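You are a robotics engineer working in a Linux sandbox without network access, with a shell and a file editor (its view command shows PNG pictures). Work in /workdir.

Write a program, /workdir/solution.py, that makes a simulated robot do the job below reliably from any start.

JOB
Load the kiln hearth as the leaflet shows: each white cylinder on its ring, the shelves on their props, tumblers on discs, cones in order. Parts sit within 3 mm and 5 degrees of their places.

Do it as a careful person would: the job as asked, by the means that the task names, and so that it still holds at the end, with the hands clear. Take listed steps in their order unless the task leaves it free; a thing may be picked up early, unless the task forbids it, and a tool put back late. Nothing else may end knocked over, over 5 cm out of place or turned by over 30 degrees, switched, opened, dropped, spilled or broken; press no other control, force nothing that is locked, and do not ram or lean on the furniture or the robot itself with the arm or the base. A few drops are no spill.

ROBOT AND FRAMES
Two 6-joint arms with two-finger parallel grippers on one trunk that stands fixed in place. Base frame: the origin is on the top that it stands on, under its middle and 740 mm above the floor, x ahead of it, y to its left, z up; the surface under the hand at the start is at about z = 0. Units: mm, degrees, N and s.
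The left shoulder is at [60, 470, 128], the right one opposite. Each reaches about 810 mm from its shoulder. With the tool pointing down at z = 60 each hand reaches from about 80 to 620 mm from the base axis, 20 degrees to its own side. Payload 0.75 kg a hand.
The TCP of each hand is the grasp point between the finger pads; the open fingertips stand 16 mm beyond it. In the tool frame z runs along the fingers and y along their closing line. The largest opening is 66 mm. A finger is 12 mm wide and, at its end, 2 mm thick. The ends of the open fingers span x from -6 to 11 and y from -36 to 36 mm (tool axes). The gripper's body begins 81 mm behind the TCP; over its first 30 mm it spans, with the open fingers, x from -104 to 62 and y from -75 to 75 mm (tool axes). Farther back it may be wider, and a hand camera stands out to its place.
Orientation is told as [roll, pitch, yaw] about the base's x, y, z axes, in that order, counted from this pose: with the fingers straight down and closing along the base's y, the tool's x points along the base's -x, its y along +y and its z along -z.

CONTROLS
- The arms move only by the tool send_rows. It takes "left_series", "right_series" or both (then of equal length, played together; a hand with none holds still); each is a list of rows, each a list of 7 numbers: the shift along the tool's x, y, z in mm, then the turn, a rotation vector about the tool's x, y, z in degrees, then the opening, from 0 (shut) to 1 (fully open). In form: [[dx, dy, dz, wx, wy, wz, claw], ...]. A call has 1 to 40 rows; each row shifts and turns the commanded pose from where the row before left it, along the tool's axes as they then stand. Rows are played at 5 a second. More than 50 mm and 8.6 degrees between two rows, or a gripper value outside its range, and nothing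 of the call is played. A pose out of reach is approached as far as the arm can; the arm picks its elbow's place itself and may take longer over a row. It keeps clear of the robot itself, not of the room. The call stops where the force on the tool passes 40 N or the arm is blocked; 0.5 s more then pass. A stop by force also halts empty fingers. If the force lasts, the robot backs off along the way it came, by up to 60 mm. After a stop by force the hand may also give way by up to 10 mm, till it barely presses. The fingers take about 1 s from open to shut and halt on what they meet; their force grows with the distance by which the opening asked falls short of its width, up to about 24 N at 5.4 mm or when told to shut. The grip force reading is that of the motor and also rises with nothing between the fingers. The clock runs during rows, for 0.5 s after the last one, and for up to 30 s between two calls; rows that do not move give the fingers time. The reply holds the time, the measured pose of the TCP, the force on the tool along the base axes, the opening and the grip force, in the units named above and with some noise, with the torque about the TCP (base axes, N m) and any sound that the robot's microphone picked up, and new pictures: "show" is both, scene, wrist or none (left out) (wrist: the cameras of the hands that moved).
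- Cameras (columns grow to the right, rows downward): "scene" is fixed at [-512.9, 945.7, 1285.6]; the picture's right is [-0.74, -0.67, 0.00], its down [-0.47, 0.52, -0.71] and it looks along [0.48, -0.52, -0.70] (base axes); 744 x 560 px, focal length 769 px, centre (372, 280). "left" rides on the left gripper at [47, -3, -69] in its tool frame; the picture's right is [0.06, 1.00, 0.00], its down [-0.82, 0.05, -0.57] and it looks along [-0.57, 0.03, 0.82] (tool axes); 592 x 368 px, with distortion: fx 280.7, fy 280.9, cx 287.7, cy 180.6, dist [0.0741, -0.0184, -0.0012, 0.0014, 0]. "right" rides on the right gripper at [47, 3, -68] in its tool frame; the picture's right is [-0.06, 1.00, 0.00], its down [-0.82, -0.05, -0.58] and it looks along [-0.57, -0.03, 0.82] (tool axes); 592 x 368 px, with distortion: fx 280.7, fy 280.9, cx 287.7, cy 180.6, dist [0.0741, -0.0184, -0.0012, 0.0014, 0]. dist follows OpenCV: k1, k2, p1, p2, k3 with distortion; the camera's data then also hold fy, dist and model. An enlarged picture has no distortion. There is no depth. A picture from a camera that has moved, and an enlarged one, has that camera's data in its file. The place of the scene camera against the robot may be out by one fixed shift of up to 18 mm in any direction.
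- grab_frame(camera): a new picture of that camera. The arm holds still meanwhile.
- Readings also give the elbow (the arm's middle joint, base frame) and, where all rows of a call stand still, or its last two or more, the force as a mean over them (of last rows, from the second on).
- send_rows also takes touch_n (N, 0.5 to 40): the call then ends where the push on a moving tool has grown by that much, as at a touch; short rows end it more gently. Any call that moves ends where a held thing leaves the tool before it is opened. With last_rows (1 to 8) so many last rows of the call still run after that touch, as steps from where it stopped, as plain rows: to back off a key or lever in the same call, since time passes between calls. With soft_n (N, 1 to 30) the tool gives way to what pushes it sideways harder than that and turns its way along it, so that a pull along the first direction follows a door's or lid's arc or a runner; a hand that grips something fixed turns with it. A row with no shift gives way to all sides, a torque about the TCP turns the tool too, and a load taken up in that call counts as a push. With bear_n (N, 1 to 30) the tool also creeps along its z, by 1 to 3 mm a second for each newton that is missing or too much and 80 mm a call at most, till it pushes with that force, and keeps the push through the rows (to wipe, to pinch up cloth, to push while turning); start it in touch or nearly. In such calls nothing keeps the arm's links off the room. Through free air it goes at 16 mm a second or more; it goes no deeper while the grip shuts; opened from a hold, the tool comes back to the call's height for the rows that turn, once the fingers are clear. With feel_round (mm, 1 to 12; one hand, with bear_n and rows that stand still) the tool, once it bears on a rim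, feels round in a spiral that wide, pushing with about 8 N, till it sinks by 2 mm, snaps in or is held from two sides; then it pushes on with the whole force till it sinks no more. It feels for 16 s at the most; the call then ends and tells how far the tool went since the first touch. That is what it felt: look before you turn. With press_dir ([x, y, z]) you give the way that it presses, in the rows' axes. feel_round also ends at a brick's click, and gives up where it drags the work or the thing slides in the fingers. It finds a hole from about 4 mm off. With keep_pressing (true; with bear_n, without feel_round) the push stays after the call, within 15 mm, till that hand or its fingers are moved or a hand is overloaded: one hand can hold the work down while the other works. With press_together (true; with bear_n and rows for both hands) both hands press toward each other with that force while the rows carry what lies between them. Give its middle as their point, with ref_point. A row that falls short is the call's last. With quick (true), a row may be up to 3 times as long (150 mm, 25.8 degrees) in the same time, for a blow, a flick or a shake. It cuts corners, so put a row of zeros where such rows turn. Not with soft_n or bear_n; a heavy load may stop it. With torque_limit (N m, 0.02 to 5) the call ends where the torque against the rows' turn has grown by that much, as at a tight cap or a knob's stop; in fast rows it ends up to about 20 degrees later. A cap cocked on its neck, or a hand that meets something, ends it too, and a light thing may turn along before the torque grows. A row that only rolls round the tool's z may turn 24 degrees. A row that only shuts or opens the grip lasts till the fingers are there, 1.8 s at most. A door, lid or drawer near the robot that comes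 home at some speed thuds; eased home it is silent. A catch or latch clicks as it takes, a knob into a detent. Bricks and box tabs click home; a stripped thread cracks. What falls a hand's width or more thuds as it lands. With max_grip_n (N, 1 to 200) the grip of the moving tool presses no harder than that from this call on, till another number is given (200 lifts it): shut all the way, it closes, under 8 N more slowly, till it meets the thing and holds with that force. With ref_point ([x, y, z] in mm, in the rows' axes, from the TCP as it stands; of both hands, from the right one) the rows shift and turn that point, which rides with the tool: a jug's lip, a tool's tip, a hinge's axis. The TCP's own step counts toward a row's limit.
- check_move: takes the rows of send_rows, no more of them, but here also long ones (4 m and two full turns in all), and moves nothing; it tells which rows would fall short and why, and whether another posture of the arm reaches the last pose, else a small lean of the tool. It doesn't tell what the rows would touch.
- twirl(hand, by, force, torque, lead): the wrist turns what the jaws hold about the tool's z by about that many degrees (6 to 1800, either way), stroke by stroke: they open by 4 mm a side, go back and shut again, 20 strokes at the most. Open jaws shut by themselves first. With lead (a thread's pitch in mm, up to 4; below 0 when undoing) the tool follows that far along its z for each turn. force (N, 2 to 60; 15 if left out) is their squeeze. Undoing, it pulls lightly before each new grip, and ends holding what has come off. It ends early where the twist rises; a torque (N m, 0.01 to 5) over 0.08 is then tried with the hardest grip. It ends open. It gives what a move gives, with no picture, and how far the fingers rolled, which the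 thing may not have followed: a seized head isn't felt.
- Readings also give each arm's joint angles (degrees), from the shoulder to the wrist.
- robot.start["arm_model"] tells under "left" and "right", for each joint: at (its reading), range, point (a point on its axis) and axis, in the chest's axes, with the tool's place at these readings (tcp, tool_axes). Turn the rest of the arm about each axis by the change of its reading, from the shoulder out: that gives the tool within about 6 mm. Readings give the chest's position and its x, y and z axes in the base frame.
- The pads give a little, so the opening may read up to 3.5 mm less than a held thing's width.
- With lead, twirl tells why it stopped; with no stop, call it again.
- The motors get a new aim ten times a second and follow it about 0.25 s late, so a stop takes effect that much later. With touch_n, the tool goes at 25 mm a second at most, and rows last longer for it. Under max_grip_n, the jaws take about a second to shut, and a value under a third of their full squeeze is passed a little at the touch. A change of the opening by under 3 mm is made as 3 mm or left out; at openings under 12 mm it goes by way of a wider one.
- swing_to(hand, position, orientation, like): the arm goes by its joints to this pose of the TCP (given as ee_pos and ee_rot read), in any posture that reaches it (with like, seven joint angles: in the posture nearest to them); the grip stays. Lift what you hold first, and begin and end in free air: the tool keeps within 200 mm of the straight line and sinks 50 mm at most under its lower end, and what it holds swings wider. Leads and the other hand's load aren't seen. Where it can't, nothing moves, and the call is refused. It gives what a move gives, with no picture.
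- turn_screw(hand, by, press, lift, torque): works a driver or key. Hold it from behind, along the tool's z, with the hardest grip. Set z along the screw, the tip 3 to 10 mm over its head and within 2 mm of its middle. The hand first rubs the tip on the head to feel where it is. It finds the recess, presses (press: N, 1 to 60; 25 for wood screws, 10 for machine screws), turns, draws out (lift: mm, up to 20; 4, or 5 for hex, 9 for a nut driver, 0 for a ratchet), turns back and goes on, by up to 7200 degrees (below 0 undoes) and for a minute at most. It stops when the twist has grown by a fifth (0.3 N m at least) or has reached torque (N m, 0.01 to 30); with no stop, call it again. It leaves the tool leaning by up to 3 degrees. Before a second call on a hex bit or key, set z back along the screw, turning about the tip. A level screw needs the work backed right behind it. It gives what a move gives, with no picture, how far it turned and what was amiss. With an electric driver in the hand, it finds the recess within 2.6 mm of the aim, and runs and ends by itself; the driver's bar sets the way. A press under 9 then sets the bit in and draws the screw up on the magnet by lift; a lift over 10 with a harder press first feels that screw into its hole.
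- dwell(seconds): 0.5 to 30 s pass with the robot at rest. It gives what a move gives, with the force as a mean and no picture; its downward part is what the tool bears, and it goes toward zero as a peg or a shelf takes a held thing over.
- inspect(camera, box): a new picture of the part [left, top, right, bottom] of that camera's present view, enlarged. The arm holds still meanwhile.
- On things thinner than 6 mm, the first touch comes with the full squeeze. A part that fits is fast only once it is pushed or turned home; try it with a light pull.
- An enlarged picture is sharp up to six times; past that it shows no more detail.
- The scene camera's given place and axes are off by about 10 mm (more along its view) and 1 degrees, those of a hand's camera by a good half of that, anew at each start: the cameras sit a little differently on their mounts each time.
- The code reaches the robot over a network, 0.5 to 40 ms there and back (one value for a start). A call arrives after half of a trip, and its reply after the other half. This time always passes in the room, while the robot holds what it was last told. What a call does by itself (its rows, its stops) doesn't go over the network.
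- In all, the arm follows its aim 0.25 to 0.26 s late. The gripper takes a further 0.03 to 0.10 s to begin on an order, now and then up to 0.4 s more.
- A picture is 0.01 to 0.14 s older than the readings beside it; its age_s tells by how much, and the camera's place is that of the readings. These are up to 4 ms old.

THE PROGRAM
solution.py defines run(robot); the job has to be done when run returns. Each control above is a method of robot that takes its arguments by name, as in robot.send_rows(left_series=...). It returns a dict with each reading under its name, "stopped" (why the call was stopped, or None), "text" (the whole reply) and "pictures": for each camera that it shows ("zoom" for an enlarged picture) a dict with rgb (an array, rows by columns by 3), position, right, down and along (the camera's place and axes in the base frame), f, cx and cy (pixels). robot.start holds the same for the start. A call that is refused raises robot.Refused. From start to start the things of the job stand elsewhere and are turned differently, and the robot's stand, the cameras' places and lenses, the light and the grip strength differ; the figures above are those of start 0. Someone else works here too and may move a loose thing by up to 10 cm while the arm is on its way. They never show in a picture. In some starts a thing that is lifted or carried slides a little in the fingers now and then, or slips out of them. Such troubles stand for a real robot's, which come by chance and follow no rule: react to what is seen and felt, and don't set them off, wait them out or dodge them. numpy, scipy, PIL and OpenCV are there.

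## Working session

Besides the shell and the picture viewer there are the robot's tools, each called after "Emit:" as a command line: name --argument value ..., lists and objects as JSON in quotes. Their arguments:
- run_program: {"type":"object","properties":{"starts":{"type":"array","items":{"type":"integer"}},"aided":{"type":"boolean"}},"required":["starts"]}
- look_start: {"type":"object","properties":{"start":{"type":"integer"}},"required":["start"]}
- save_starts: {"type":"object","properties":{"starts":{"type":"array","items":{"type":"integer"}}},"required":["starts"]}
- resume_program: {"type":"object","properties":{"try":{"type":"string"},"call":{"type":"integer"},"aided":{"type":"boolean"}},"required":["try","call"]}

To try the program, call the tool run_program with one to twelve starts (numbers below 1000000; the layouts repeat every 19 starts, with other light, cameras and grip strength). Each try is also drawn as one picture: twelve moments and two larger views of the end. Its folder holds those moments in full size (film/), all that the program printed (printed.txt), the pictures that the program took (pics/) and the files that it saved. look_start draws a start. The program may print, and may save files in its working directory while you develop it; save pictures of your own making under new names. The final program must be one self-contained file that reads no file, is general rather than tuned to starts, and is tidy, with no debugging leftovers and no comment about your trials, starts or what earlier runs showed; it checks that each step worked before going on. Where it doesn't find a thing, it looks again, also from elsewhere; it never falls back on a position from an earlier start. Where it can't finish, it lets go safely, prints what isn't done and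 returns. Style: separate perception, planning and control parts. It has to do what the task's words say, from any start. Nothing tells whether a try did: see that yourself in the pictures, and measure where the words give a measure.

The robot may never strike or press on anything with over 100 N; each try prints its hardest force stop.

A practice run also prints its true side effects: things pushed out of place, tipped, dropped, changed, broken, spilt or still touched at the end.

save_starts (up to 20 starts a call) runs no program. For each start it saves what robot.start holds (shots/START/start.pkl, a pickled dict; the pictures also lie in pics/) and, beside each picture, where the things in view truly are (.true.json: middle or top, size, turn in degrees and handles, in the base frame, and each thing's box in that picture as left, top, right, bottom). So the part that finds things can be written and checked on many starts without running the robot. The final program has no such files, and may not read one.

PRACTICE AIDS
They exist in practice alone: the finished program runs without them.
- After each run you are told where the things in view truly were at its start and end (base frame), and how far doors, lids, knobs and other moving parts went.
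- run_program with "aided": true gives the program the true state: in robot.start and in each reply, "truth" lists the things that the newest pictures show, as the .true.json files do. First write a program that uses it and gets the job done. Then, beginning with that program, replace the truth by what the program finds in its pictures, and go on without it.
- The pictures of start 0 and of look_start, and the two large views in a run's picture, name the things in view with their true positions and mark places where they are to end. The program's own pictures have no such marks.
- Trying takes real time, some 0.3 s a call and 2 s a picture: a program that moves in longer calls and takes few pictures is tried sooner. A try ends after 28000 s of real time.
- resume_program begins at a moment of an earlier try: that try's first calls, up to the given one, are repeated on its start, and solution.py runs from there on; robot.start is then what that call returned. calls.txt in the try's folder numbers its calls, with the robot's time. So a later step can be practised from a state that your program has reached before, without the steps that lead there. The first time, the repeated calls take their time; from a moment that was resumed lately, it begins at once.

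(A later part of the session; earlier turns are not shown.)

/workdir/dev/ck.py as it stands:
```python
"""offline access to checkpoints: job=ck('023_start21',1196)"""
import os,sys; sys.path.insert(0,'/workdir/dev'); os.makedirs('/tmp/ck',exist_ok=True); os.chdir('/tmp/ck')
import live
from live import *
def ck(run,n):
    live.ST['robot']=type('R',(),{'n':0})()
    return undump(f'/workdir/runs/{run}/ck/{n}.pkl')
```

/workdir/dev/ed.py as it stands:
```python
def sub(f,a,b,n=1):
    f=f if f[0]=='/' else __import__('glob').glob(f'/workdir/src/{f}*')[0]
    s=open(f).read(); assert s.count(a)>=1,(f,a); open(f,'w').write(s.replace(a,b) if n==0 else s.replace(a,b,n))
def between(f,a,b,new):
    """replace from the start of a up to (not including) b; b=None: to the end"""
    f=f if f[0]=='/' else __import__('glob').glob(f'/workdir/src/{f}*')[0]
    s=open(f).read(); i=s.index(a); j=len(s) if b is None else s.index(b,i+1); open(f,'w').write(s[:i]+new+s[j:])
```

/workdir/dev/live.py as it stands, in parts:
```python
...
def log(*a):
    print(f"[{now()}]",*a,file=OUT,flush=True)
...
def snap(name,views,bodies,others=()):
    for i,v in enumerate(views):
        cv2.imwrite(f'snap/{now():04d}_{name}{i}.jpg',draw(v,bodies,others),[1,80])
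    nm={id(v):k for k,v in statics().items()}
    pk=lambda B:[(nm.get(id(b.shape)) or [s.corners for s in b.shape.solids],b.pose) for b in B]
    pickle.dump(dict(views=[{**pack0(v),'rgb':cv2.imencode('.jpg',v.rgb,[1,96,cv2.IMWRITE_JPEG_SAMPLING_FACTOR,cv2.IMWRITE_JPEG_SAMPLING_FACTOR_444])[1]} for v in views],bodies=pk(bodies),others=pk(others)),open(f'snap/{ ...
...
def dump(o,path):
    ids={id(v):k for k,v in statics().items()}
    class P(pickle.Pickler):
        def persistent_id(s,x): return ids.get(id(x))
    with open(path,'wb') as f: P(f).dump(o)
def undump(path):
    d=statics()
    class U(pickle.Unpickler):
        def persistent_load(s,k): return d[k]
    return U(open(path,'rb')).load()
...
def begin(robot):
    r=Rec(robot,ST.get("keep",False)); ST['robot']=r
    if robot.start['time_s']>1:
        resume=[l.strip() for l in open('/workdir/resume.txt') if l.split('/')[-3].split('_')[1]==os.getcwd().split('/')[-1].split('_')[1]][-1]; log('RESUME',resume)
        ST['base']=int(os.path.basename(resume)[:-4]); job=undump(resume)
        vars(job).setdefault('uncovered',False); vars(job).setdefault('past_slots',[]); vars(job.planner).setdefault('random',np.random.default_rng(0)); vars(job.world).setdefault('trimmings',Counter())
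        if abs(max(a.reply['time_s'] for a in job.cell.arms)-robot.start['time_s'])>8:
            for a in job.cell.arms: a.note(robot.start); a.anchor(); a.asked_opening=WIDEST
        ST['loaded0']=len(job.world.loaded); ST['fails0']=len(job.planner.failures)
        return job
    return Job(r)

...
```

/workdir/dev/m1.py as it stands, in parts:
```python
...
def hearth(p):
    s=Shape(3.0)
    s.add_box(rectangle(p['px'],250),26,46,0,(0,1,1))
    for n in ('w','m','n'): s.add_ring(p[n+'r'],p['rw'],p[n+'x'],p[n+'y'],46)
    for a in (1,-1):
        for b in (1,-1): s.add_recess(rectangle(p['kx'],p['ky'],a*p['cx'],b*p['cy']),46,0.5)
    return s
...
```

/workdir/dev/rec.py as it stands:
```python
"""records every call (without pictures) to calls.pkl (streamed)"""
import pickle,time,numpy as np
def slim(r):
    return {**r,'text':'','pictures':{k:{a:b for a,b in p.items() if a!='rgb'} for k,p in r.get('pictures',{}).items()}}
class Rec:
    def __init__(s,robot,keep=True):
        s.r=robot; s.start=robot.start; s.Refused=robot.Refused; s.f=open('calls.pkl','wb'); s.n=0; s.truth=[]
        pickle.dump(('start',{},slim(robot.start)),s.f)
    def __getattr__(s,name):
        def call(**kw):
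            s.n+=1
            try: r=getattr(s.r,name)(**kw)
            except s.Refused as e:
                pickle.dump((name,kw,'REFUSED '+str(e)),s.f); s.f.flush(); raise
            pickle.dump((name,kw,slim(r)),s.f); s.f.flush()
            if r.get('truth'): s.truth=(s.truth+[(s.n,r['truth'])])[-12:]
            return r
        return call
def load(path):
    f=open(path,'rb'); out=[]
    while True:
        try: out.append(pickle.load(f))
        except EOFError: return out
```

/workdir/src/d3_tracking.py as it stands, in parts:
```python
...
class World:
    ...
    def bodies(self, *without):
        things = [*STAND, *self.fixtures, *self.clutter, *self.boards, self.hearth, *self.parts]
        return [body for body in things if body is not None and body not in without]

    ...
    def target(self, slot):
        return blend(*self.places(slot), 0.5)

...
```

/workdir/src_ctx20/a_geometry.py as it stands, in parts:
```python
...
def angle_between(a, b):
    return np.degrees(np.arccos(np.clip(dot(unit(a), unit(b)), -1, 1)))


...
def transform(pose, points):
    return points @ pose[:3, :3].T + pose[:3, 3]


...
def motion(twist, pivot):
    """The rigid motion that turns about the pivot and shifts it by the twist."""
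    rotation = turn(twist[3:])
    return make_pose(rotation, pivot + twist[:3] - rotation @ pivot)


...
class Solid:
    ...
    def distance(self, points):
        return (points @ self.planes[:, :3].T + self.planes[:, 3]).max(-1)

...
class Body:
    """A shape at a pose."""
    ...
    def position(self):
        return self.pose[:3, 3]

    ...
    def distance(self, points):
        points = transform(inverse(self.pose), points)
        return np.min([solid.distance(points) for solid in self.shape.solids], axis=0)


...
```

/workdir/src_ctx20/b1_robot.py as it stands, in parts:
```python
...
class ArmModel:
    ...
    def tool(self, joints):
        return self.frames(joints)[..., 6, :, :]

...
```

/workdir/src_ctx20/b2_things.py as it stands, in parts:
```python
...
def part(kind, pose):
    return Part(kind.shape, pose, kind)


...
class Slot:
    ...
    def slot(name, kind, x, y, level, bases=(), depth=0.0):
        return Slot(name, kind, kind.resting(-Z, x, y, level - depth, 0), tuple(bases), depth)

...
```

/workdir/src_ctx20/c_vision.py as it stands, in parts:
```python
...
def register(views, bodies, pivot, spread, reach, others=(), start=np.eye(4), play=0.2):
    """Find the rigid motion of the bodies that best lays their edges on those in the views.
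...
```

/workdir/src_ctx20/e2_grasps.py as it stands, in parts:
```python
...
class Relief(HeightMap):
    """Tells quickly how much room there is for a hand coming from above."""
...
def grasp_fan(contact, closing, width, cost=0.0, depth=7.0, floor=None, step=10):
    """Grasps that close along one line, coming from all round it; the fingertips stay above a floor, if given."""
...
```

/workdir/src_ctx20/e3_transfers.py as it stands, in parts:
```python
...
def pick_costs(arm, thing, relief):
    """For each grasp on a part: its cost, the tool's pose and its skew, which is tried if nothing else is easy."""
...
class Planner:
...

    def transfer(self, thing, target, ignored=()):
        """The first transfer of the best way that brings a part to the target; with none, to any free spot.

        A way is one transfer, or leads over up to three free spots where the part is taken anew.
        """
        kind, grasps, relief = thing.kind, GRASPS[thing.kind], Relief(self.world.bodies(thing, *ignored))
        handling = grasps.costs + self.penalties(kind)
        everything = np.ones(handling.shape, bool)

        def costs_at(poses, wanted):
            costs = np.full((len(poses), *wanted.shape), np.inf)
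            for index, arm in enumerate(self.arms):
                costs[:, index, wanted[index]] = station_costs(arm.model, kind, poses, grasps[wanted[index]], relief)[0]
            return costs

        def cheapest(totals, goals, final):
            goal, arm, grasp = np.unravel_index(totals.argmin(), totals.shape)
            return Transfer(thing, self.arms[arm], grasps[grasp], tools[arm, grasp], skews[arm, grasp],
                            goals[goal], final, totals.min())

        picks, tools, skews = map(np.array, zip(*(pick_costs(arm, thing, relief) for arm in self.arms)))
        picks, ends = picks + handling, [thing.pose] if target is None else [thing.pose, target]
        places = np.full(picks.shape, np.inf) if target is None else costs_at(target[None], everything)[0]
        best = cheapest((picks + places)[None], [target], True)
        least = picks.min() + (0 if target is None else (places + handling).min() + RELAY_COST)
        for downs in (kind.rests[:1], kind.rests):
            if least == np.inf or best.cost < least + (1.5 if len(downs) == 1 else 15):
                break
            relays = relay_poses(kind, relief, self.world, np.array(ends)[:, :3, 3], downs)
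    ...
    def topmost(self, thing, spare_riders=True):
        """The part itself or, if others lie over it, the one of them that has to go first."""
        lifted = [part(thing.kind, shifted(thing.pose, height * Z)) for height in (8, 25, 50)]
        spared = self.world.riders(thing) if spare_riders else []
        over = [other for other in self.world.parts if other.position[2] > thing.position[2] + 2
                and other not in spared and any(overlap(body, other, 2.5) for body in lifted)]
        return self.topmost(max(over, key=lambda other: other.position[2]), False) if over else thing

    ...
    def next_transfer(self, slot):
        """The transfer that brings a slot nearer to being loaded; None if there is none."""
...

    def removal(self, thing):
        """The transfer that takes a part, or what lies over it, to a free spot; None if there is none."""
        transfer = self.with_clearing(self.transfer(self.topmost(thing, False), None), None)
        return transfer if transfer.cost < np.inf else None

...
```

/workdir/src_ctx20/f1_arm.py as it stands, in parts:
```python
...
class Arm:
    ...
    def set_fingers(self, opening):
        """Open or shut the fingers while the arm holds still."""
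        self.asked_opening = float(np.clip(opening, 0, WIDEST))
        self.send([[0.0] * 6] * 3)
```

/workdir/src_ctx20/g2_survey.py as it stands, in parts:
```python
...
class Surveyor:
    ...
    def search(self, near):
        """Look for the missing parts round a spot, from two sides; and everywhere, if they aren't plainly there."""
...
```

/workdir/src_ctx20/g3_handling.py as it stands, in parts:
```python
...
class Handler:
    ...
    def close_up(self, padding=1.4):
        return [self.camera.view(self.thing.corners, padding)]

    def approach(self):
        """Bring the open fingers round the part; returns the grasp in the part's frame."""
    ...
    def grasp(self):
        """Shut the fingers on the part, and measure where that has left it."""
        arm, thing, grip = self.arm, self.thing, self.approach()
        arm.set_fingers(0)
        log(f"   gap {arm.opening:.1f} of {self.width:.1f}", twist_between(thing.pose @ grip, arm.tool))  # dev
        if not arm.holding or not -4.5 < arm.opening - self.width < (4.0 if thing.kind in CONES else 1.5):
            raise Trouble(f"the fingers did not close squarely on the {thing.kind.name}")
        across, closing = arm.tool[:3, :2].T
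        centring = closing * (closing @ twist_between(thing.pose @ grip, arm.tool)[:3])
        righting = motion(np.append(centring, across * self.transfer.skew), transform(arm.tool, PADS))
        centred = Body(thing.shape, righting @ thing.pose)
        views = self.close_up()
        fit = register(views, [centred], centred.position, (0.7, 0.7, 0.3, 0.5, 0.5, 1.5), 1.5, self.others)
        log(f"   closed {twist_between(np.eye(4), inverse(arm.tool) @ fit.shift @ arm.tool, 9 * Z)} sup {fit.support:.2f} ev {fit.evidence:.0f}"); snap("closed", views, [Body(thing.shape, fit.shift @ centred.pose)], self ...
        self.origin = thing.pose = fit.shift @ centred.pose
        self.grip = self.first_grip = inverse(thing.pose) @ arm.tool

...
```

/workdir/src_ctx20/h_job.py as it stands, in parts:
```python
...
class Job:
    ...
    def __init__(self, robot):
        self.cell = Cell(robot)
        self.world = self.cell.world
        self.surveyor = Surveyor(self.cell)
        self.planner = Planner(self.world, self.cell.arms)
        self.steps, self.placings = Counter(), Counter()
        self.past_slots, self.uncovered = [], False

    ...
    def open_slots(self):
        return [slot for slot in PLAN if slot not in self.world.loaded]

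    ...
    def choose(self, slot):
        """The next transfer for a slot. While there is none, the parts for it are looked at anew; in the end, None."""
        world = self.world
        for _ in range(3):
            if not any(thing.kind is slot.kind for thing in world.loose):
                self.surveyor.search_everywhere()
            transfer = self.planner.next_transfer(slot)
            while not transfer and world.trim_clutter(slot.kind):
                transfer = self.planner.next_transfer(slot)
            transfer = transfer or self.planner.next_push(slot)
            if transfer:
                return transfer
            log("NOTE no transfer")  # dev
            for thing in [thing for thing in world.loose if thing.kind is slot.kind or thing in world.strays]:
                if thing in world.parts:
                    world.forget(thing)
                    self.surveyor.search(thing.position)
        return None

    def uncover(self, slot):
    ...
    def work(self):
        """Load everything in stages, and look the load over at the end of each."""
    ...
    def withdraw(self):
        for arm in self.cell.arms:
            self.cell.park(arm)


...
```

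```bash
cd /workdir; cat src/e2_grasps.py; cat src/f1_arm.py | sed -n 60,160p
```

```text
# ======================================================================================================
# Planning: grasps, and the room that they need
# ======================================================================================================

class Relief(HeightMap):
    """Tells quickly how much room there is for a hand coming from above."""

    MARGINS = np.array([0, 1.5, 3, 6, 12])
    UPWARD = 0.4   # a gap above a surface counts as 1 / UPWARD times as wide as one beside it

    def __init__(self, bodies):
        super().__init__([*bodies, *GUARDS])
        self.layers = [self.widened(margin) + np.float32(self.UPWARD * margin) for margin in self.MARGINS]
        self.spikes = np.vstack([np.zeros((0, 3)), *(transform(body.pose, SPIKES[body.shape])
                                                     for body in bodies if body.shape in SPIKES)])

    def room(self, poses, points):
        """For each pose, the margin that the points (one set, or one for each pose) keep from the relief."""
        rooms = np.zeros(len(poses))
        for first in range(0, len(poses), 400):
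            rows = slice(first, first + 400)
            placed = transform_each(poses[rows], points if points.ndim == 2 else points[rows])
            cells = self.indices(placed)
            gaps = np.array([(placed[..., 2] - layer[cells]).min(1) for layer in self.layers])
            shares = np.clip(gaps[:-1] / np.maximum(gaps[:-1] - gaps[1:], 1e-6), 0, 1)
            rooms[rows] = np.diff(self.MARGINS) @ shares
        return rooms

    def hand_room(self, tools, opening):
        """The margin of the open hand. Tips and corners could slip between its points, so they are tested too."""
        rooms = self.room(tools, hand_points([opening])[0])
        offsets = self.spikes - tools[:, None, :3, 3]
        tool, spike = np.nonzero((dot(offsets, offsets) < 200 ** 2) & (rooms[:, None] > 0))
        points = np.einsum("kji,kj->ki", tools[tool, :3, :3], offsets[tool, spike])
        beside = np.column_stack([points[:, 0], np.abs(points[:, 1]) - opening / 2, points[:, 2]])
        for shape, growths, own in ((FINGER, FINGER_GROWTHS, beside), (PALM, PALM_GROWTHS, points)):
            for solid, growth in zip(shape.solids, growths):
                np.minimum.at(rooms, tool, solid.distance(own) - growth)
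        return rooms

    def free_spots(self, world, radius, near, count):
        """Level spots on the table or on its boards, well spread: roomy ones that are not far from some points."""
        steps = cv2.morphologyEx(self.heights, cv2.MORPH_GRADIENT, np.ones((3, 3), np.uint8)) > 1.0
        level, low = (cv2.distanceTransform((~mask).astype(np.uint8), cv2.DIST_L2, 5) * self.CELL
                      for mask in (steps, self.heights > SLAT_TOP + 1))
        spots = level_grid((340, 0), 260, 640, 10.0)
        cells = tuple(self.cells(spots).T)
        spots[:, 2] = self.heights[cells]
        rooms = np.where((level[cells] > radius + 6) & (low[cells] > radius + 14), np.minimum(low[cells], 90), 0)
        rooms[~world.on_table(spots) | (shoulder_distance(spots) > 600)] = 0
        rooms /= 1 + np.linalg.norm(spots[:, None] - near, axis=2).mean(1) / 500
        return spots[[column for _, column in best_ratings(rooms[None], spots, count, 60)]]


def spread_points(shape, spacings, growths):
    """Points on a shape's solids, each solid with its own spacing and grown by its own margin."""
    points = []
    for solid, spacing, growth in zip(shape.solids, spacings, growths):
        _, first = np.unique(np.floor(solid.surface / spacing), axis=0, return_index=True)
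        own = np.vstack([solid.corners, solid.surface[first]])
        points.append(own + growth * unit(own - solid.centre))
    return np.vstack(points)


FINGER_GROWTHS, PALM_GROWTHS = (0, 1, 3), (7, 5, 7, 7)
FINGER_POINTS = spread_points(FINGER, (5, 10, 20), FINGER_GROWTHS)
PALM_POINTS = spread_points(PALM, (20, 16, 20, 40), PALM_GROWTHS)
SPIKES = {kind.shape: spread_points(kind.shape, (14, 14, 14), (0, 0, 0)) for kind in (TILE, *CONES)}
SPIKES |= {kind.shape: np.vstack([kind.shape.corners, kind.shape.thinned(count).samples[:, :3]])
           for kind, count in ((SHELF, 36), (PROP, 12), (PLAQUE, 12))}
LINK_POINTS = {index: spread_points(LINKS[index], (60, 60), (12, 12)) for index in (2, 3, 4)}
FINGER_GAP = 5.0       # between each finger and the part on the way down to it
HOVER = 55.0           # how far above a grasp or a place the hand stops to look
STEEPEST = 58.0        # the tool's largest angle from pointing down
TIGHTEST = 1.0         # the least room between the hand and other things
RELAY_COST = 5.0
BATCH = 1000           # poses of the hand that are judged at once
SKEWS = (0, 7, -7, 14, -14)


def hand_points(openings):
    fingers = FINGER_POINTS + np.asarray(openings)[:, None, None] / 2 * Y
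    palms = np.broadcast_to(PALM_POINTS, (len(fingers), *PALM_POINTS.shape))
    return np.concatenate([fingers, fingers * [1, -1, 1], palms], axis=1)


@dataclass
class Grasps:
    """Poses of the tool in a part's frame, with the width held, the spot touched and a cost for each."""
    tools: np.ndarray
    widths: np.ndarray
    contacts: np.ndarray
    costs: np.ndarray

    def __getitem__(self, index):
        return Grasps(*(column[index] for column in vars(self).values()))

    @property
    def openings(self):
        return np.minimum(self.widths + 2 * FINGER_GAP, WIDEST)

    def skewed(self, angle):
        """The same grasps with the tool leaning along its closing line; the part rights itself between the pads."""
        lifts = np.maximum(self.openings / 2 * np.sin(np.radians(abs(angle))) - 2.5, 0)
        lifted = shifted(self.tools, -lifts[:, None] * self.tools[:, :3, 2])
        return replace(self, tools=lifted @ motion(np.array([0, 0, 0, angle, 0, 0]), PADS))


def grasp_fan(contact, closing, width, cost=0.0, depth=7.0, floor=None, step=10):
    """Grasps that close along one line, coming from all round it; the fingertips stay above a floor, if given."""
    for angle in range(0, 360, step):
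        approach = turn(closing * angle) @ (X if closing[2] else -Z)
        rotation = np.column_stack([cross(closing, approach), closing, approach])
        tool = make_pose(rotation, contact - rotation @ [1.5, 0, FINGERTIP - depth])
        if floor is not None and approach[2] < 0:
            tool[2, 3] += max(0.0, floor - transform(tool, FINGER.solids[0].corners)[:, 2].min())
        if floor is None or approach[2] < -0.5:
            yield tool, width, contact, cost


def cone_fans():
    """Across a face and the opposite edge.

    A lying cone's faces slope too much to lift it by. It is lifted from end to end or, where it overhangs a step,
    by the two edges of the face that it lies on.
    """
    def radius(z):
        return np.interp(z, (-30, 30), CONE_RADII)

    lying, fans = YELLOW.resting(YELLOW.rests[1], 0, 0, 0, 0), []
    for side in (1, -1):
        fans += [grasp_fan(np.array([radius(z) / 4, 0, z]), side * X, 1.5 * radius(z), cost)
                 for z, cost in ((6, 0), (16, 1), (-2, 2.5))]
        fans += [grasp_fan(np.array([-radius(z) / 2, 0, z]), side * Y, 3 ** 0.5 * radius(z), cost, depth=4.5)
                 for z, cost in ((9, 5), (15, 6), (2, 6.5))]
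        endwise = grasp_fan(np.zeros(3), side * X, 60.0, 6.0, depth=0.0, floor=1.3)
        fans.append([(inverse(lying) @ tool, *rest) for tool, *rest in endwise])
    return fans


def grasps_of(kind):
    width, length, height = np.ptp(kind.shape.corners, axis=0)
    if kind is DISC:
        fans = [grasp_fan(-1.5 * Z, Y, width, depth=3.0, floor=-2.4)]
    elif kind is SHELF:
        fans = [grasp_fan(y * Y, X, width, cost + abs(y) / 6, depth, floor, 5)
                for depth, floor, cost in ((8.0, -9.0, 0.0), (3.0, -3.4, 3.0)) for y in (0, 12, -12)]
    elif kind is PLAQUE:
        fans = [grasp_fan(y * Y, side * X, width, abs(y) / 12, depth=5.0) for y in (0, 15, -15) for side in (1, -1)]
        fans += [grasp_fan(z * Z, side * X, width, 0.2, depth=2.8) for z in (1.2, -1.2) for side in (1, -1)]
        fans += [grasp_fan(y * Y, side * Z, height, 2.0) for y in (17, -17) for side in (1, -1)]
    elif kind is PROP:
        fans = [grasp_fan(z * Z, axis, size, cost + extra) for z, cost in ((24, 0.0), (30, 0.8), (12, 0.5), (0, 1.0))
                for axis, size, extra in ((Y, length, 0.0), (X, width, 0.5))]
    elif kind is TILE:
        fans = [grasp_fan(z * Z, axis, size, cost + extra) for z, cost in ((5, 0.0), (11, 0.7), (-9, 1.5))
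                for axis, size, extra in ((X, 7.0, 0.0), (Y, length, 2.0))]
        fans += [grasp_fan(-13 * Z, Y, length, 3.5, depth=4.0, step=5)]
    elif kind in CONES:
        fans = cone_fans()
    else:
        fans = [grasp_fan(z * Z, Y, width, cost)
                for z, cost in ((height / 2 - 13, 0.0), (height / 2 - 7, 0.8), (0, 0.8), (13 - height / 2, 1.5))]
    grasps = Grasps(*(np.array(column, float) for column in zip(*itertools.chain(*fans))))
    backs = hand_points(grasps.widths)[:, hand_points([0])[0, :, 2] < -45]
    return grasps[Body(kind.shape, np.eye(4)).distance(transform_each(grasps.tools, backs)).min(1) > 3]


GRASPS = {kind: grasps_of(kind) for kind in KINDS}


def leeway(joints):
    """The joints' room; that of a nearly straight elbow counts for less, as it yields little reach."""
    return np.fmin(joint_room(joints), 0.4 * (joints[:, 2] - USABLE_JOINTS[0, 2]))


def hand_costs(model, tools, openings, relief, start=None):
    """The cost of having the hand at each of some poses, coming from a posture if given; infinite where it can't be."""
    if len(tools) > BATCH:
        openings = np.broadcast_to(openings, len(tools))
        return np.concatenate([hand_costs(model, tools[i:i + BATCH], openings[i:i + BATCH], relief, start)
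                               for i in range(0, len(tools), BATCH)])
    joints, costs, rooms = model.rough_joints(tools), np.full(len(tools), np.inf), np.zeros(len(tools))
    reach = np.minimum(leeway(joints), leeway(model.rough_joints(shifted(tools, HOVER * Z))))
    for opening in np.unique(openings):
        same = (openings == opening) & (reach > 1.5)
        rooms[same] = relief.hand_room(tools[same], opening)
    roomy = rooms > TIGHTEST
    frames = model.frames(joints[roomy])
    for index, points in LINK_POINTS.items():
        rooms[roomy] = np.minimum(rooms[roomy], relief.room(frames[:, index], points))
    roomy = rooms > TIGHTEST
    tools, joints, reach, rooms = (column[roomy] for column in (tools, joints, reach, rooms))
    costs[roomy] = ((angle_between(tools[:, :3, 2], -Z) / 32) ** 2 + (7 / reach) ** 2 + (5.5 / rooms) ** 2
                    + (angle_between(tools[:, :3, :3] @ model.mount[:3, 2], -Z) / 62) ** 4
                    + (0 if start is None else travel(start, joints) / 250))
    return costs


def station_costs(model, kind, poses, grasps, relief, start=None):
    """The cost of each grasp (columns) on the part at each pose (rows), and its best tool pose among the symmetries."""
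    turned = poses[:, None] @ kind.symmetries
    approaches = turned[..., 2, :3] @ grasps.tools[:, :3, 2].T
    slopes = np.degrees(np.arcsin(np.clip(np.abs(turned[..., 2, :3] @ grasps.tools[:, :3, 1].T), 0, 1)))
    station, symmetry, grasp = np.nonzero((approaches < -np.cos(np.radians(STEEPEST))) & (slopes < 32))
    tools = turned[station, symmetry] @ grasps.tools[grasp]
    levers = np.einsum("kij,kj->ki", turned[station, symmetry, :3, :3], grasps.contacts[grasp] - kind.mass_centre)
    costs = (hand_costs(model, tools, grasps.openings[grasp], relief, start)
             + (slopes[station, symmetry, grasp] / 12) ** 2
             + dot(levers[:, :2], levers[:, :2]) / 16 ** 2 + (np.minimum(levers[:, 2], 0) / 10) ** 2)
    least = np.full((len(poses), len(grasps.costs)), np.inf)
    best = np.zeros((*least.shape, 4, 4))
    order = np.argsort(-costs)
    least[station[order], grasp[order]], best[station[order], grasp[order]] = costs[order], tools[order]
    return least, best
        """The camera's pose is the finer reading; the tool's readings are made to agree with it."""
        tool = camera_pose(picture) @ inverse(self.model.given_mount)
        self.bias = twist_between(read_tool(self.reply, self.hand), tool)
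        self.note(self.reply)

    def note(self, reply):
        tool = read_tool(reply, self.hand)
        self.joints = solve_joints(self.side, motion(self.bias, tool[:3, 3]) @ tool)
        if np.isnan(self.joints).any():   # the arm is stretched so far that the pose tells its angles poorly
            self.joints = np.delete(reply[f"{self.hand}_joint angles"], 2)
        self.opening = reply[f"{self.hand}_finger_gap"]
        self.force = np.array(reply[f"{self.hand}_wrist_force"])  # dev
        self.reply = reply

    @property
    def tool(self):
        return self.model.tool(self.joints)

    @property
    def holding(self):
        return self.asked_opening == 0 and self.opening > 1.5

    def bodies(self):
        frames = self.model.frames(self.joints)
        return [Body(ARM_ROOT, frames[1]), *arm_bodies(frames, self.opening)]

    def send(self, rows):
        """Play rows; after a stop the command is where the tool stands."""
        for first in range(0, len(rows), 40):
            series = [[*row, self.asked_opening / WIDEST] for row in rows[first:first + 40]]
            try:
                reply = self.robot.send_rows(**{f"{self.hand}_series": series}, show="none")
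            except self.robot.Refused as refusal:
                self.anchor()
                raise Trouble(f"the {self.hand} arm refused a motion") from refusal
            self.note(reply)
            if reply["stopped"] or "short" in reply["text"]:
                self.command = read_tool(reply, self.hand)
                log("STOP", reply["text"])  # dev
                raise Trouble(f"the {self.hand} arm stopped: {reply['stopped'] or 'a row fell short'}")

    def play(self, waypoints, free=True):
        """Lead the joints through the waypoints, one for each row, and leave them at rest within their bands."""
        trail = np.vstack([[self.joints] * 3, waypoints])
        ways = np.clip((trail[3:] - trail[:-3]) / self.NEGLIGIBLE, -1, 1) ** 3
        leads = np.vstack([ways, ways[-1], np.zeros(6)]) * self.band + self.sag
        rows = []
        for command in link_frames(self.side, np.vstack([waypoints, [waypoints[-1]] * 2]) + leads)[:, 6]:
            rows += rows_between(self.command, command)
            self.command = command
        self.send(rows)
        trace(self, trail, ways, free)  # dev
        if free:
            short, far = waypoints[-1] - self.joints, np.abs(trail[-1] - trail[0]).max() > 12
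            self.sag = self.sag + (0.9 if far else 0.45) * np.abs(ways[-1]) * short
            self.band = np.clip(self.band + (not far) * 0.15 * ways[-1] * short, 0.5 * self.BAND, 1.6 * self.BAND)

    def follow(self, path, stride=40.0, free=True):
        """Go along a path of joint angles."""
        self.play(paced(self.side, np.vstack([self.joints, path]), stride), free)

    def glide(self, tool, stride=8.0, free=True):
        """Go in a straight line to a pose of the tool."""
        path = self.model.joints(straight_line(self.tool, tool))
        if np.isnan(path).any():
            raise Trouble(f"the {self.hand} arm can't reach that far")
        self.follow(path[1:], stride, free)

    def back_off(self, shift):
        """Go by a shift, or by as much of it as can be reached."""
        path = self.model.joints(straight_line(self.tool, shifted(self.tool, shift)))[1:]
        path = path[np.logical_and.accumulate(path[:, 2] > STRAIGHTEST)]
        if len(path):
            self.follow(path, 10.0, free=False)

    def settle(self, tool, within=0.6):
        """Bring the tool, which is already near, precisely to a pose; give up rather than push ever harder."""
        made_up = 0.0
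        for _ in range(7):
            miss = np.linalg.norm(twist_between(self.tool, tool) * [1, 1, 0.7, 0.8, 0.8, 0.8])
            if miss < within or made_up > 9:
                break
            self.glide(tool, 5.0)
            within, made_up = 1.12 * within, made_up + miss
        log(f"   settled after {_}", twist_between(tool, self.tool))  # dev

    def anchor(self):
        """Give the arm a command that is known exactly, where it stands."""
        position, orientation = (list(self.reply[f"{self.hand}_ee_{name}"]) for name in ("pos", "rot"))
        self.command = read_tool(self.reply, self.hand)
        with contextlib.suppress(self.robot.Refused):
            self.note(self.robot.swing_to(hand=self.hand, position=position, orientation=orientation,
                                          like=list(self.reply[f"{self.hand}_joint angles"])))

    def set_fingers(self, opening):
        """Open or shut the fingers while the arm holds still."""
        self.asked_opening = float(np.clip(opening, 0, WIDEST))
        self.send([[0.0] * 6] * 3)
```

```bash
cd /workdir; python - <<'EOF'
import glob,re
for d in sorted(glob.glob('runs/0[56]*/log.txt')):
    L=open(d).read().split('\n')
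    for i,l in enumerate(L):
        m=re.match(r'\[(\d+)\] .*?: (.*?) at .* tilt (\d+) skew (-?[1-9]\d*) cost (\S+) final (\w)',l)
        if m:
            out=[]
            for x in L[i+1:i+40]:
                if 'CHECKPOINT' in x: break
                if q:=re.search(r'gap (\S+) of (\S+)',x): out.append(f'gap{float(q[1])-float(q[2]):+.1f}')
                if q:=re.search(r'closed \[(.*?)\] sup (\S+)',x): out.append(f'cl rx{q[1].split()[3]} {q[2]}')
                if (q:=re.search(r'held steady (\S+)/\d+ moved (\S+)/\d+ \[(.*?)\] ?(\w*)',x)) and sum(o.startswith('h') for o in out)<2: out.append(f'h{q[1]}>{q[2]} rx{q[3].split()[3]}{q[4][:1]}')
                if 'TROUBLE' in x: out.append(x.split('TROUBLE')[1][:32])
            print(d.split('/')[1].replace('_start',':'),m[1],m[2][:8],'s'+m[4],*out)
EOF
```

```text
051:316 754 plaque s-7 gap+0.0 cl rx0.62 0.52 h0.57>0.66 rx2.5 h0.66>0.77 rx3.05
051:322 382 prop s7 gap+1.0 cl rx-1. 0.59 h0.64>0.75 rx-0.99 h0.40>0.66 rx-0.59T
051:328 827 plaque s-14 gap+1.1 cl rx0.41 0.52 h0.51>0.56 rx0.2 h0.45>0.58 rx1.05
052:333 353 prop s-14 gap+1.2 cl rx0.18 0.21 h0.20>0.87 rx13.58T h0.89>0.90 rx0.08
052:337 1071 pink con s7 gap-18.0  the fingers did not close squar
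052:342 1263 purple c s-7 gap-60.0  the fingers did not close squar
052:345 770 plaque s7 gap+0.1 cl rx-0.77 0.72 h0.68>0.79 rx-2.7 h0.71>0.84 rx-3.2
055:366 742 plaque s-7 gap+0.0 cl rx1.15 0.87 h0.81>0.87 rx1.53 h0.83>0.88 rx1.35
055:379 443 prop s-14 gap+1.5  the fingers did not close squar
055:379 455 prop s-14 gap+1.9  the fingers did not close squar
055:379 467 prop s-14 gap+1.5  the fingers did not close squar
055:379 480 prop s-14 gap+1.1 cl rx-0.07 0.22 h0.25>0.89 rx14.26T h0.35>0.91 rx-2.21T
056:383 693 plaque s-14 gap+0.8 cl rx0.02 0.51 h0.44>0.55 rx1.32 h0.46>0.57 rx0.62
056:392 647 plaque s-7 gap+0.4 cl rx0.86 0.51 h0.54>0.63 rx4.27 h0.62>0.76 rx4.68
062:1053 942 plaque s-7 gap-0.1 cl rx0.35 0.66 h0.62>0.69 rx2.58 h0.76>0.86 rx4.12
062:1055 510 prop s-14 gap+1.7  the fingers did not close squar
062:1055 522 prop s-14 gap+2.0  the fingers did not close squar
062:1055 534 prop s-14 gap+1.7  the fingers did not close squar
062:1055 549 prop s14 gap+1.0 cl rx-0.23 0.29 h0.29>0.85 rx-13.01T h0.72>0.84 rx-0.72
062:366 997 plaque s-7 gap+0.0 cl rx1.83 0.85 h0.80>0.87 rx1.96 h0.81>0.86 rx1.48
062:385 1642 plaque s-7 gap-0.2 cl rx1.29 0.86 h0.84>0.85 rx1.22 h0.85>0.87 rx0.99
063:1053 826 plaque s-7 gap+0.3 cl rx0.45 0.66 h0.59>0.70 rx2.53 h0.71>0.88 rx4.36T
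063:385 755 plaque s-7 gap+0.1 cl rx1.85 0.85 h0.82>0.85 rx1.67 h0.83>0.87 rx1.39
063:402 680 plaque s14 gap+1.6  the fingers did not close squar
063:402 706 plaque s14 gap+1.3 cl rx-0.29 0.25 h0.24>0.73 rx-11.47T h0.72>0.79 rx-1.03
065:407 684 plaque s-7 gap+0.3 cl rx0.48 0.73 h0.67>0.73 rx1.92 h0.77>0.84 rx3.25
065:417 365 prop s-14 gap+1.4 cl rx0.01 0.19  the left arm stopped: stopped i
065:417 401 prop s-7 gap+0.7 cl rx-0.26 0.32 h0.30>0.84 rx7.33T h0.87>0.89 rx0.07
068:421 780 plaque s14 gap+1.5  the fingers did not close squar
068:421 807 plaque s14 gap+1.5  the fingers did not close squar
068:421 836 plaque s14 gap+1.9  the fingers did not close squar
068:421 864 plaque s14  the plaque is not where it shou
068:421 1005 plaque s7 gap+0.7 cl rx-0.89 0.69 h0.55>0.79 rx-4.9T h0.49>0.86 rx0.2T
```

```bash
cd /workdir/dev; cat fmv.py | head -30; cat > v8.py <<'EOF'
from fmv import *
import re,glob,os
live.ST['robot']=type('R',(),{'n':0})()
for d in sorted(sum((glob.glob(f'/workdir/runs/{a}*') for a in sys.argv[1:]),[])):
    cks=sorted(glob.glob(d+'/ck/*.pkl'),key=lambda f:int(os.path.basename(f)[:-4]))
    if not cks: continue
    L=open(d+'/log.txt').read()
    for ck in cks:
        job=undump(ck)
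        if len(job.world.loaded)>=3: break
    w,p=job.world,job.planner; out=[]; t0=time.process_time()
    for thing in w.loose:
        gap=w.hearth.distance(thing.corners).min()
        if gap<110:
            earlier=itertools.takewhile(lambda s:s.kind is not thing.kind,PLAN)
            load=[part(s.kind,w.target(s)) for s in earlier]
            fixed=w.bodies(*w.parts)
            c=lambda B:min((pick_costs(a,thing,Relief(B))[0]+GRASPS[thing.kind].costs).min() for a in p.arms)
            later,bare=c(fixed+load),c(fixed)
            if later>7:
                r=p.removal(thing)
                act=re.findall(r': '+thing.kind.name+r' at .* skew (\S+) cost (\S+) final (\w)',L)
                out.append(f'{thing.kind.name} gap{gap:.0f} bare{bare:.0f} later{later:.0f} rem{r.cost if r else -1:.0f} act'+','.join(f'{float(a[1]):.0f}{a[2]}' for a in act[:5]))
    print(d.split('/')[-1],f'{time.process_time()-t0:.0f}s',' | '.join(out),flush=True)
EOF
(python v8.py 063 068 > /tmp/a.txt 2>&1 &  python v8.py 065 056 > /tmp/b.txt 2>&1; wait); cat /tmp/a.txt /tmp/b.txt
```

```text
"""view crops of a find dump: fmv.py path x y z half"""
from ck import *
def load(p):
    live.ST['robot']=type('R',(),{'n':0})()
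    D=undump(p); D['views']=[unpack_view(v) for v in D['views']]
    a,b=D['grid']; D['grid']=level_grid((a[:2]+b[:2])/2,*np.abs(b-a)[:2]/2+.01,GRID); return D
def crops(V,P,half,bodies=(),others=(),n=8,size=330):
    out=[]
    V=[v for v in V if v.contains(P[None],10)[0]]
    V=sorted(V,key=lambda v:-(v.sees(P[None]+[[0,0,0]])[0]+.2)*v.focal/np.linalg.norm(v.eye-P))[:n]
    for v in V:
        u,d=v.project(P); r=half*v.focal/d; k=size/(2*r)
        im=draw(v,list(bodies),others,k=k)
        c=(u+.5)*k; im=cv2.getRectSubPix(im,(size,size),(float(c[0]),float(c[1]))); out.append(im)
    return out
def save(out,cols=4,name='m'):
    while len(out)%cols: out.append(np.zeros_like(out[0]))
    cv2.imwrite(f'/workdir/pics/{name}.png',np.vstack([np.hstack(out[i:i+cols]) for i in range(0,len(out),cols)]))
if __name__=='__main__':
    D=load(sys.argv[1]); save(crops(D['views'],np.array([*map(float,sys.argv[2:5])]),float(sys.argv[5])))
063_start1042 2s 
063_start1053 1s 
063_start1098 1s 
063_start318 1s 
063_start382 2s 
063_start385 1s 
063_start395 1s 
063_start400 1s 
063_start401 2s 
063_start402 2s plaque gap26 bare1 later21 rem4 act30F,35F,2T
063_start403 1s 
063_start409 2s yellow cone gap1 bare8 later9 rem14 act39F,19T,4T
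068_start421 2s plaque gap26 bare1 later15 rem4 act29F,34F,45F,61F,56F
056_start380 2s 
056_start381 1s disc gap105 bare7 later7 rem11 act5T,11T
056_start382 2s 
056_start383 2s plaque gap27 bare1 later20 rem4 act18T,2T,4T
056_start390 5s yellow cone gap2 bare7 later8 rem28 act16F,18F,27F,23F,24F
056_start392 4s yellow cone gap63 bare10 later10 rem14 act39F,18T
056_start393 1s 
056_start394 1s 
056_start395 1s shelf gap79 bareinf laterinf rem-1 act2T,64F,70F,1T,1T
056_start396 2s 
056_start397 1s 
065_start405 1s 
065_start406 1s 
065_start407 1s 
065_start408 1s 
065_start410 1s 
065_start411 4s yellow cone gap62 bare10 later10 rem14 act38F,18T
065_start412 1s 
065_start413 1s 
065_start415 1s 
065_start416 1s 
065_start417 1s 
065_start418 1s 
```

```bash
cd /workdir/dev; python - <<'EOF'
from ed import *
# A: leaning grasps
sub('g3_handling','''        if not arm.holding or not -4.5 < arm.opening - self.width < (4.0 if thing.kind in CONES else 1.5):
''','''        excess = 4.0 if thing.kind in CONES else 1.5 + 0.12 * abs(skew)
        if not arm.holding or not -4.5 < arm.opening - self.width < excess:
''')
sub('g3_handling','''        arm, thing, grip = self.arm, self.thing, self.approach()
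        arm.set_fingers(0)
''','''        def fit_righted(angle):
            righting = motion(np.append(centring, across * angle), transform(arm.tool, PADS))
            centred = Body(thing.shape, righting @ thing.pose)
            fit = register(views, [centred], centred.position, (0.7, 0.7, 0.3, 0.5, 0.5, 1.5), 1.5, self.others)
            fit.shift = fit.shift @ righting
            return fit

        arm, thing, skew, grip = self.arm, self.thing, self.transfer.skew, self.approach()
        arm.set_fingers(0)
''')
sub('g3_handling','''        righting = motion(np.append(centring, across * self.transfer.skew), transform(arm.tool, PADS))
        centred = Body(thing.shape, righting @ thing.pose)
        views = self.close_up()
        fit = register(views, [centred], centred.position, (0.7, 0.7, 0.3, 0.5, 0.5, 1.5), 1.5, self.others)
''','''        views = self.close_up()
        fit = max(map(fit_righted, np.linspace(0, skew, 1 + abs(int(skew)) // 2)), key=lambda each: each.merit)
''')
sub('g3_handling','''snap("closed", views, [Body(thing.shape, fit.shift @ centred.pose)], self.others)  # dev
        self.origin = thing.pose = fit.shift @ centred.pose
''','''snap("closed", views, [Body(thing.shape, fit.shift @ thing.pose)], self.others)  # dev
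        self.origin = thing.pose = fit.shift @ thing.pose
''')
sub('e2_grasps','''closing line; the part rights itself between the pads."""''','''closing line; the pads may right the part."""''')
# D: plaque grasps nearer its ends
sub('e2_grasps','''        fans = [grasp_fan(y * Y, side * X, width, abs(y) / 12, depth=5.0) for y in (0, 15, -15) for side in (1, -1)]
''','''        fans = [grasp_fan(y * Y, side * X, width, abs(y) / 12, depth=5.0)
                for y in (0, 15, -15, 30, -30) for side in (1, -1)]
''')
# C: precaution
sub('e3_transfers','''    def transfer(self, thing, target, ignored=()):
        """The first transfer of the best way that brings a part to the target; with none, to any free spot.

        A way is one transfer, or leads over up to three free spots where the part is taken anew.
        """
        kind, grasps, relief = thing.kind, GRASPS[thing.kind], Relief(self.world.bodies(thing, *ignored))
''','''    def transfer(self, thing, target, ignored=(), foreseen=()):
        """The first transfer of the best way that brings a part to the target; with none, to any free spot.

        A way is one transfer, or leads over up to three free spots where the part is taken anew.
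        These keep clear of the foreseen bodies too.
        """
        kind, grasps, others = thing.kind, GRASPS[thing.kind], self.world.bodies(thing, *ignored)
        present = Relief(others)
        relief = Relief([*others, *foreseen]) if foreseen else present
''')
sub('e3_transfers','''zip(*(pick_costs(arm, thing, relief) for arm in self.arms)))''','''zip(*(pick_costs(arm, thing, present) for arm in self.arms)))''')
sub('e3_transfers','''    def removal(self, thing):
''','''    def precaution(self):
        """The transfer that takes a part away from where the growing load would shut it in; None if there is none."""
        world = self.world
        for thing in world.loose:
            earlier = itertools.takewhile(lambda slot: slot.kind is not thing.kind, PLAN)
            coming = [part(slot.kind, world.target(slot)) for slot in earlier if slot not in world.loaded]
            beside = world.hearth.distance(thing.corners).min() < 100 and thing.position[2] < HEARTH_TOP + 5
            if coming and beside and self.topmost(thing, False) is thing:
                relief = Relief([*world.bodies(*world.loose), *coming])
                later = min(pick_costs(arm, thing, relief)[0].min() for arm in self.arms)
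                if later > 10 and (transfer := self.transfer(thing, None, foreseen=coming)).cost + 5 < later:
                    return transfer
        return None

    def removal(self, thing):
''')
# B: no endless looking
sub('h_job','''        self.steps, self.placings = Counter(), Counter()
''','''        self.steps, self.placings, self.impasses = Counter(), Counter(), Counter()
''')
sub('h_job','''        """The next transfer for a slot. While there is none, the parts for it are looked at anew; in the end, None."""
        world = self.world
        for _ in range(3):
''','''        """The next transfer for a slot. If there is none, its parts are looked at anew; every fourth time, None."""
        world = self.world
        while True:
''')
sub('h_job','''            transfer = self.planner.next_transfer(slot)
            while not transfer''','''            transfer = self.planner.precaution() or self.planner.next_transfer(slot)
            while not transfer''')
sub('h_job','''            if transfer:
                return transfer
            log("NOTE no transfer")  # dev
''','''            self.impasses[slot] += not transfer
            if transfer or self.impasses[slot] % 4 == 0:
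                return transfer
            log("NOTE no transfer")  # dev
''')
sub('h_job','''                    self.surveyor.search(thing.position)
        return None
''','''                    self.surveyor.search(thing.position)
''')
EOF
sed -i "s/vars(job).setdefault('past_slots',\[\]);/vars(job).setdefault('past_slots',[]); vars(job).setdefault('impasses',Counter());/" live.py
cat > v9.py <<'EOF'
from fmv import *
import re,glob,os
live.ST['robot']=type('R',(),{'n':0})()
def d(t): return t and f'{t.thing.kind.name} {t.thing.position.round()} {t.arm.hand} tilt {angle_between(t.tool[:3,2],-Z):.0f} skew {t.skew} c{t.cost:.1f} w{float(t.grasp.widths):.0f} contact {np.round(t.grasp.contacts)} -> {t.goal[:3,3].round()} {t.final}'
for n in (780,894,942,1005):
    job=undump(f'/workdir/runs/068_start421/ck/{n}.pkl'); job.planner.failures=[]; t0=time.process_time()
    s=job.open_slots[0]; print(n,d(job.planner.next_transfer(s)),f'{time.process_time()-t0:.1f}s')
for r in ('068_start421','063_start402','056_start383'):
    cks=sorted(glob.glob(f'/workdir/runs/{r}/ck/*.pkl'),key=lambda f:int(os.path.basename(f)[:-4]))
    for ck in cks[:12:3]:
        job=undump(ck); t0=time.process_time(); print(r,len(job.world.loaded),d(job.planner.precaution()),f'{time.process_time()-t0:.1f}s')
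EOF
python v9.py
```

```text
780 plaque [ 452. -235.   16.] right tilt 10 skew 0 c24.6 w30 contact [ 0. 30.  0.] -> [ 430. -300.   16.] False 0.6s
894 None 0.2s
942 None 0.1s
1005 plaque [ 479. -207.    7.] right tilt 12 skew 7 c23.9 w30 contact [0. 0. 1.] -> [ 430. -300.   16.] False 0.6s
068_start421 0 None 0.7s
068_start421 2 None 0.5s
068_start421 5 None 0.4s
068_start421 8 None 0.3s
063_start402 0 plaque [ 450. -237.   16.] right tilt 0 skew 0 c3.9 w30 contact [0. 0. 1.] -> [ 390. -560.    7.] False 1.2s
063_start402 3 plaque [ 450. -237.   16.] right tilt 0 skew 0 c3.7 w30 contact [0. 0. 1.] -> [ 390. -560.    7.] False 1.1s
063_start402 6 None 0.6s
063_start402 9 None 0.5s
056_start383 0 None 0.5s
056_start383 3 None 0.3s
056_start383 6 None 0.4s
056_start383 9 None 0.3s
```

```bash
cd /workdir/dev; python - <<'EOF'
from ed import *
sub('e3_transfers','''                later = min(pick_costs(arm, thing, relief)[0].min() for arm in self.arms)
                if later > 10 and (transfer := self.transfer(thing, None, foreseen=coming)).cost + 5 < later:
''','''                later = np.min([pick_costs(arm, thing, relief)[0] + GRASPS[thing.kind].costs for arm in self.arms])
                if later > 8: log(f"  later {thing.kind.name} {later:.1f}")  # dev
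                if later > 8 and (transfer := self.transfer(thing, None, foreseen=coming)).cost + 4 < later:
''')
EOF
cat > v9.py <<'EOF'
from fmv import *
import re,glob,os
live.ST['robot']=type('R',(),{'n':0})(); live.G['log']=lambda *a:print('   ',*a)
def d(t): return t and f'{t.thing.kind.name} {t.thing.position.round()} {t.arm.hand} tilt {angle_between(t.tool[:3,2],-Z):.0f} skew {t.skew} c{t.cost:.1f} w{float(t.grasp.widths):.0f} contact {np.round(t.grasp.contacts)} -> {t.goal[:3,3].round()} {t.final}'
for r in sorted(sum((glob.glob(f'/workdir/runs/{a}*') for a in sys.argv[1:]),[])):
    cks=sorted(glob.glob(f'{r}/ck/*.pkl'),key=lambda f:int(os.path.basename(f)[:-4])); T=0
    for ck in cks[0:12:3]+cks[12::2]:
        job=undump(ck); t0=time.process_time(); t=job.planner.precaution(); T=max(T,time.process_time()-t0)
        if t: print(r.split('/')[-1],os.path.basename(ck),len(job.world.loaded),d(t))
    print(r.split('/')[-1],f'{T:.1f}s',flush=True)
EOF
(python v9.py 063 068 > /tmp/a.txt 2>&1 &  python v9.py 065 056 > /tmp/b.txt 2>&1; wait); cat /tmp/a.txt /tmp/b.txt | uniq | awk '{printf "%s;", $0} /s$/{print ""}' | sed 's/  */ /g' | cut -c1-520
```

```text
063_start1042 0.6s;
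063_start1053 0.5s;
063_start1098 0.5s;
063_start318 0.5s;
063_start382 0.6s;
063_start385 0.5s;
063_start395 0.5s;
063_start400 0.5s;
063_start401 0.6s;
 later plaque 14.7;063_start402 135.pkl 0 plaque [ 450. -237. 16.] right tilt 0 skew 0 c3.9 w30 contact [0. 0. 1.] -> [ 390. -560. 7.] False; later plaque 14.5;063_start402 254.pkl 3 plaque [ 450. -237. 16.] right tilt 0 skew 0 c3.7 w30 contact [0. 0. 1.] -> [ 390. -560. 7.] False; later plaque 14.7;063_start402 1.2s;
063_start403 0.3s;
 later yellow cone 9.1; later yellow cone 9.0; later yellow cone 9.1; later yellow cone 8.9;063_start409 2.3s;
 later plaque 10.3;068_start421 133.pkl 0 plaque [ 452. -234. 16.] right tilt 10 skew 0 c3.7 w30 contact [0. 0. 1.] -> [ 450. -550. 7.] False; later plaque 10.1;068_start421 251.pkl 2 plaque [ 452. -234. 16.] right tilt 10 skew 0 c3.5 w30 contact [0. 0. 1.] -> [ 450. -550. 7.] False; later plaque 10.3;068_start421 1.4s;
056_start380 0.5s;
056_start381 0.5s;
056_start382 0.5s;
 later plaque 10.3;056_start383 122.pkl 0 plaque [ 451. -236. 16.] right tilt 0 skew 0 c3.9 w30 contact [0. 0. 1.] -> [ 390. -560. 7.] False; later plaque 10.1;056_start383 248.pkl 3 plaque [ 451. -236. 16.] right tilt 0 skew 0 c3.7 w30 contact [0. 0. 1.] -> [ 390. -560. 7.] False; later plaque 10.3;056_start383 1.4s;
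056_start385 0.0s;
 later yellow cone 8.0; later yellow cone inf;056_start390 2.2s;
 later yellow cone 10.1; later yellow cone 10.0; later yellow cone 10.3;056_start392 2.0s;
056_start393 0.2s;
056_start394 0.5s;
 later shelf inf;056_start395 0.6s;
056_start396 0.6s;
056_start397 0.3s;
065_start405 0.2s;
065_start406 0.5s;
065_start407 0.5s;
065_start408 0.3s;
065_start410 0.5s;
 later yellow cone 10.3; later yellow cone 10.2; later yellow cone 10.3; later yellow cone 10.0;065_start411 1.9s;
065_start412 0.2s;
065_start413 0.4s;
065_start415 0.6s;
065_start416 0.3s;
065_start417 0.3s;
065_start418 0.4s;
```

```bash
cd /workdir; tail -3 resume.txt; echo /workdir/runs/068_start421/ck/780.pkl >> resume.txt; cat dev/case_stub.py; sed -n '778,783p' runs/068_start421/calls.txt; cat > solution.py <<'EOF'
import sys; sys.path.insert(0,'/workdir/dev')
from live import *
def run(robot):
    ST['until']=14
    job=begin(robot)
    try:
        job.work()
    except Exception:
        log(traceback.format_exc()); print(traceback.format_exc()[-200:])
    job.withdraw(); dump(job,'end.pkl')
    print('loaded',len(job.world.loaded))
EOF
```

```text
/workdir/runs/052_start355/ck/1445.pkl
/workdir/runs/052_start342/ck/1227.pkl
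/workdir/runs/056_start382/ck/590.pkl
import sys; sys.path.insert(0,'/workdir/dev')
from live import *
def run(robot):
    job=begin(robot); ST.update(cap=ST['base']+CAP,fails=8,until=ST['loaded0']+MORE)
    try:
        job.work()
    except Exception:
        log(traceback.format_exc()[-600:]); print(traceback.format_exc()[-100:])
    job.withdraw(); dump(job,'end.pkl')
    log('END',len(job.world.loaded),f"t={max(x.reply['time_s'] for x in job.cell.arms):.0f} cpu={time.process_time():.0f} mem={resource.getrusage(0).ru_maxrss//1000}")
    print('loaded',len(job.world.loaded))
MORE,CAP=map(int,(open('/workdir/more.txt').read()+' 700').split()[:2])
778 886.6 s inspect
779 886.6 s inspect
780 890.0 s send_rows
781 899.4 s send_rows
782 899.4 s inspect
783 899.5 s inspect
```

Emit:
resume_program --try "068_start421" --call 780

```text
start 421: the program ran to its end; ended at 970 s after 68 calls; force stops 0; side effects: none; picture: runs/069_start421/film.png
truly, at the start (base frame, mm): kiln hearth middle [351.0, -69.0, 23.0], turned -89.0 degrees; shelf prop middle [161.0, 20.0, 38.0], turned -53.0 degrees; shelf prop middle [290.0, 74.0, 40.0], turned -85.0 degrees; shelf prop middle [174.0, 215.0, 38.0], turned 98.0 degrees; shelf prop middle [151.0, 283.0, 38.0], turned -152.0 degrees; narrow porcelain cylinder middle [295.0, -410.0, 39.0], turned -151.0 degrees; medium porcelain cylinder middle [675.0, -423.0, 27.0], turned 66.0 degrees; wide porcelain cylinder middle [246.0, -523.0, 25.0], turned 122.0 degrees; kiln shelf middle [462.0, 225.0, 22.0], turned -90.0 degrees; firing disc middle [111.0, -288.0, 4.0], turned 86.0 degrees; dipped tumbler middle [440.0, -303.0, 35.0], turned 103.0 degrees; kiln shelf middle [372.0, 225.0, 22.0], turned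 -90.0 degrees; firing disc middle [578.0, -458.0, 4.0], turned 50.0 degrees; dipped tumbler middle [382.0, -362.0, 35.0], turned -90.0 degrees; cone plaque middle [452.0, -238.0, 16.0], turned 179.0 degrees; witness cone middle [393.0, -451.0, 39.0], turned -5.0 degrees
truly, at the end (base frame, mm): kiln hearth middle [351.0, -69.0, 23.0], turned -89.0 degrees; shelf prop middle [325.0, -163.0, 79.0], turned -90.0 degrees; shelf prop middle [410.0, -163.0, 79.0], turned -90.0 degrees; shelf prop middle [408.0, 25.0, 79.0], turned -90.0 degrees; shelf prop middle [322.0, 25.0, 79.0], turned 90.0 degrees; narrow porcelain cylinder middle [323.0, -30.0, 76.0], turned 125.0 degrees; medium porcelain cylinder middle [324.0, -104.0, 73.0], turned 122.0 degrees; wide porcelain cylinder middle [410.0, -69.0, 70.0], turned -60.0 degrees; kiln shelf middle [410.0, -69.0, 121.0], turned -89.0 degrees; firing disc middle [408.0, -14.0, 130.0], turned -15.0 degrees; dipped tumbler middle [409.0, -13.0, 160.0], turned 77.0 degrees; kiln shelf middle [325.0, -70.0, 121.0], turned -90.0 degrees; firing disc middle [411.0, -124.0, 130.0], turned 88.0 degrees; dipped tumbler middle [410.0, -124.0, 160.0], turned -87.0 degrees; cone plaque middle [324.0, -30.0, 133.0], turned -89.0 degrees; witness cone middle [393.0, -451.0, 39.0], turned -5.0 degrees
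 in checkpoint
    if len(job.world.loaded)>=ST.get('until',99): raise RuntimeError('dev done')
                                                  ^^^^^^^^^^^^^^^^^^^^^^^^^^^^^^
RuntimeError: dev done

loaded 14
```

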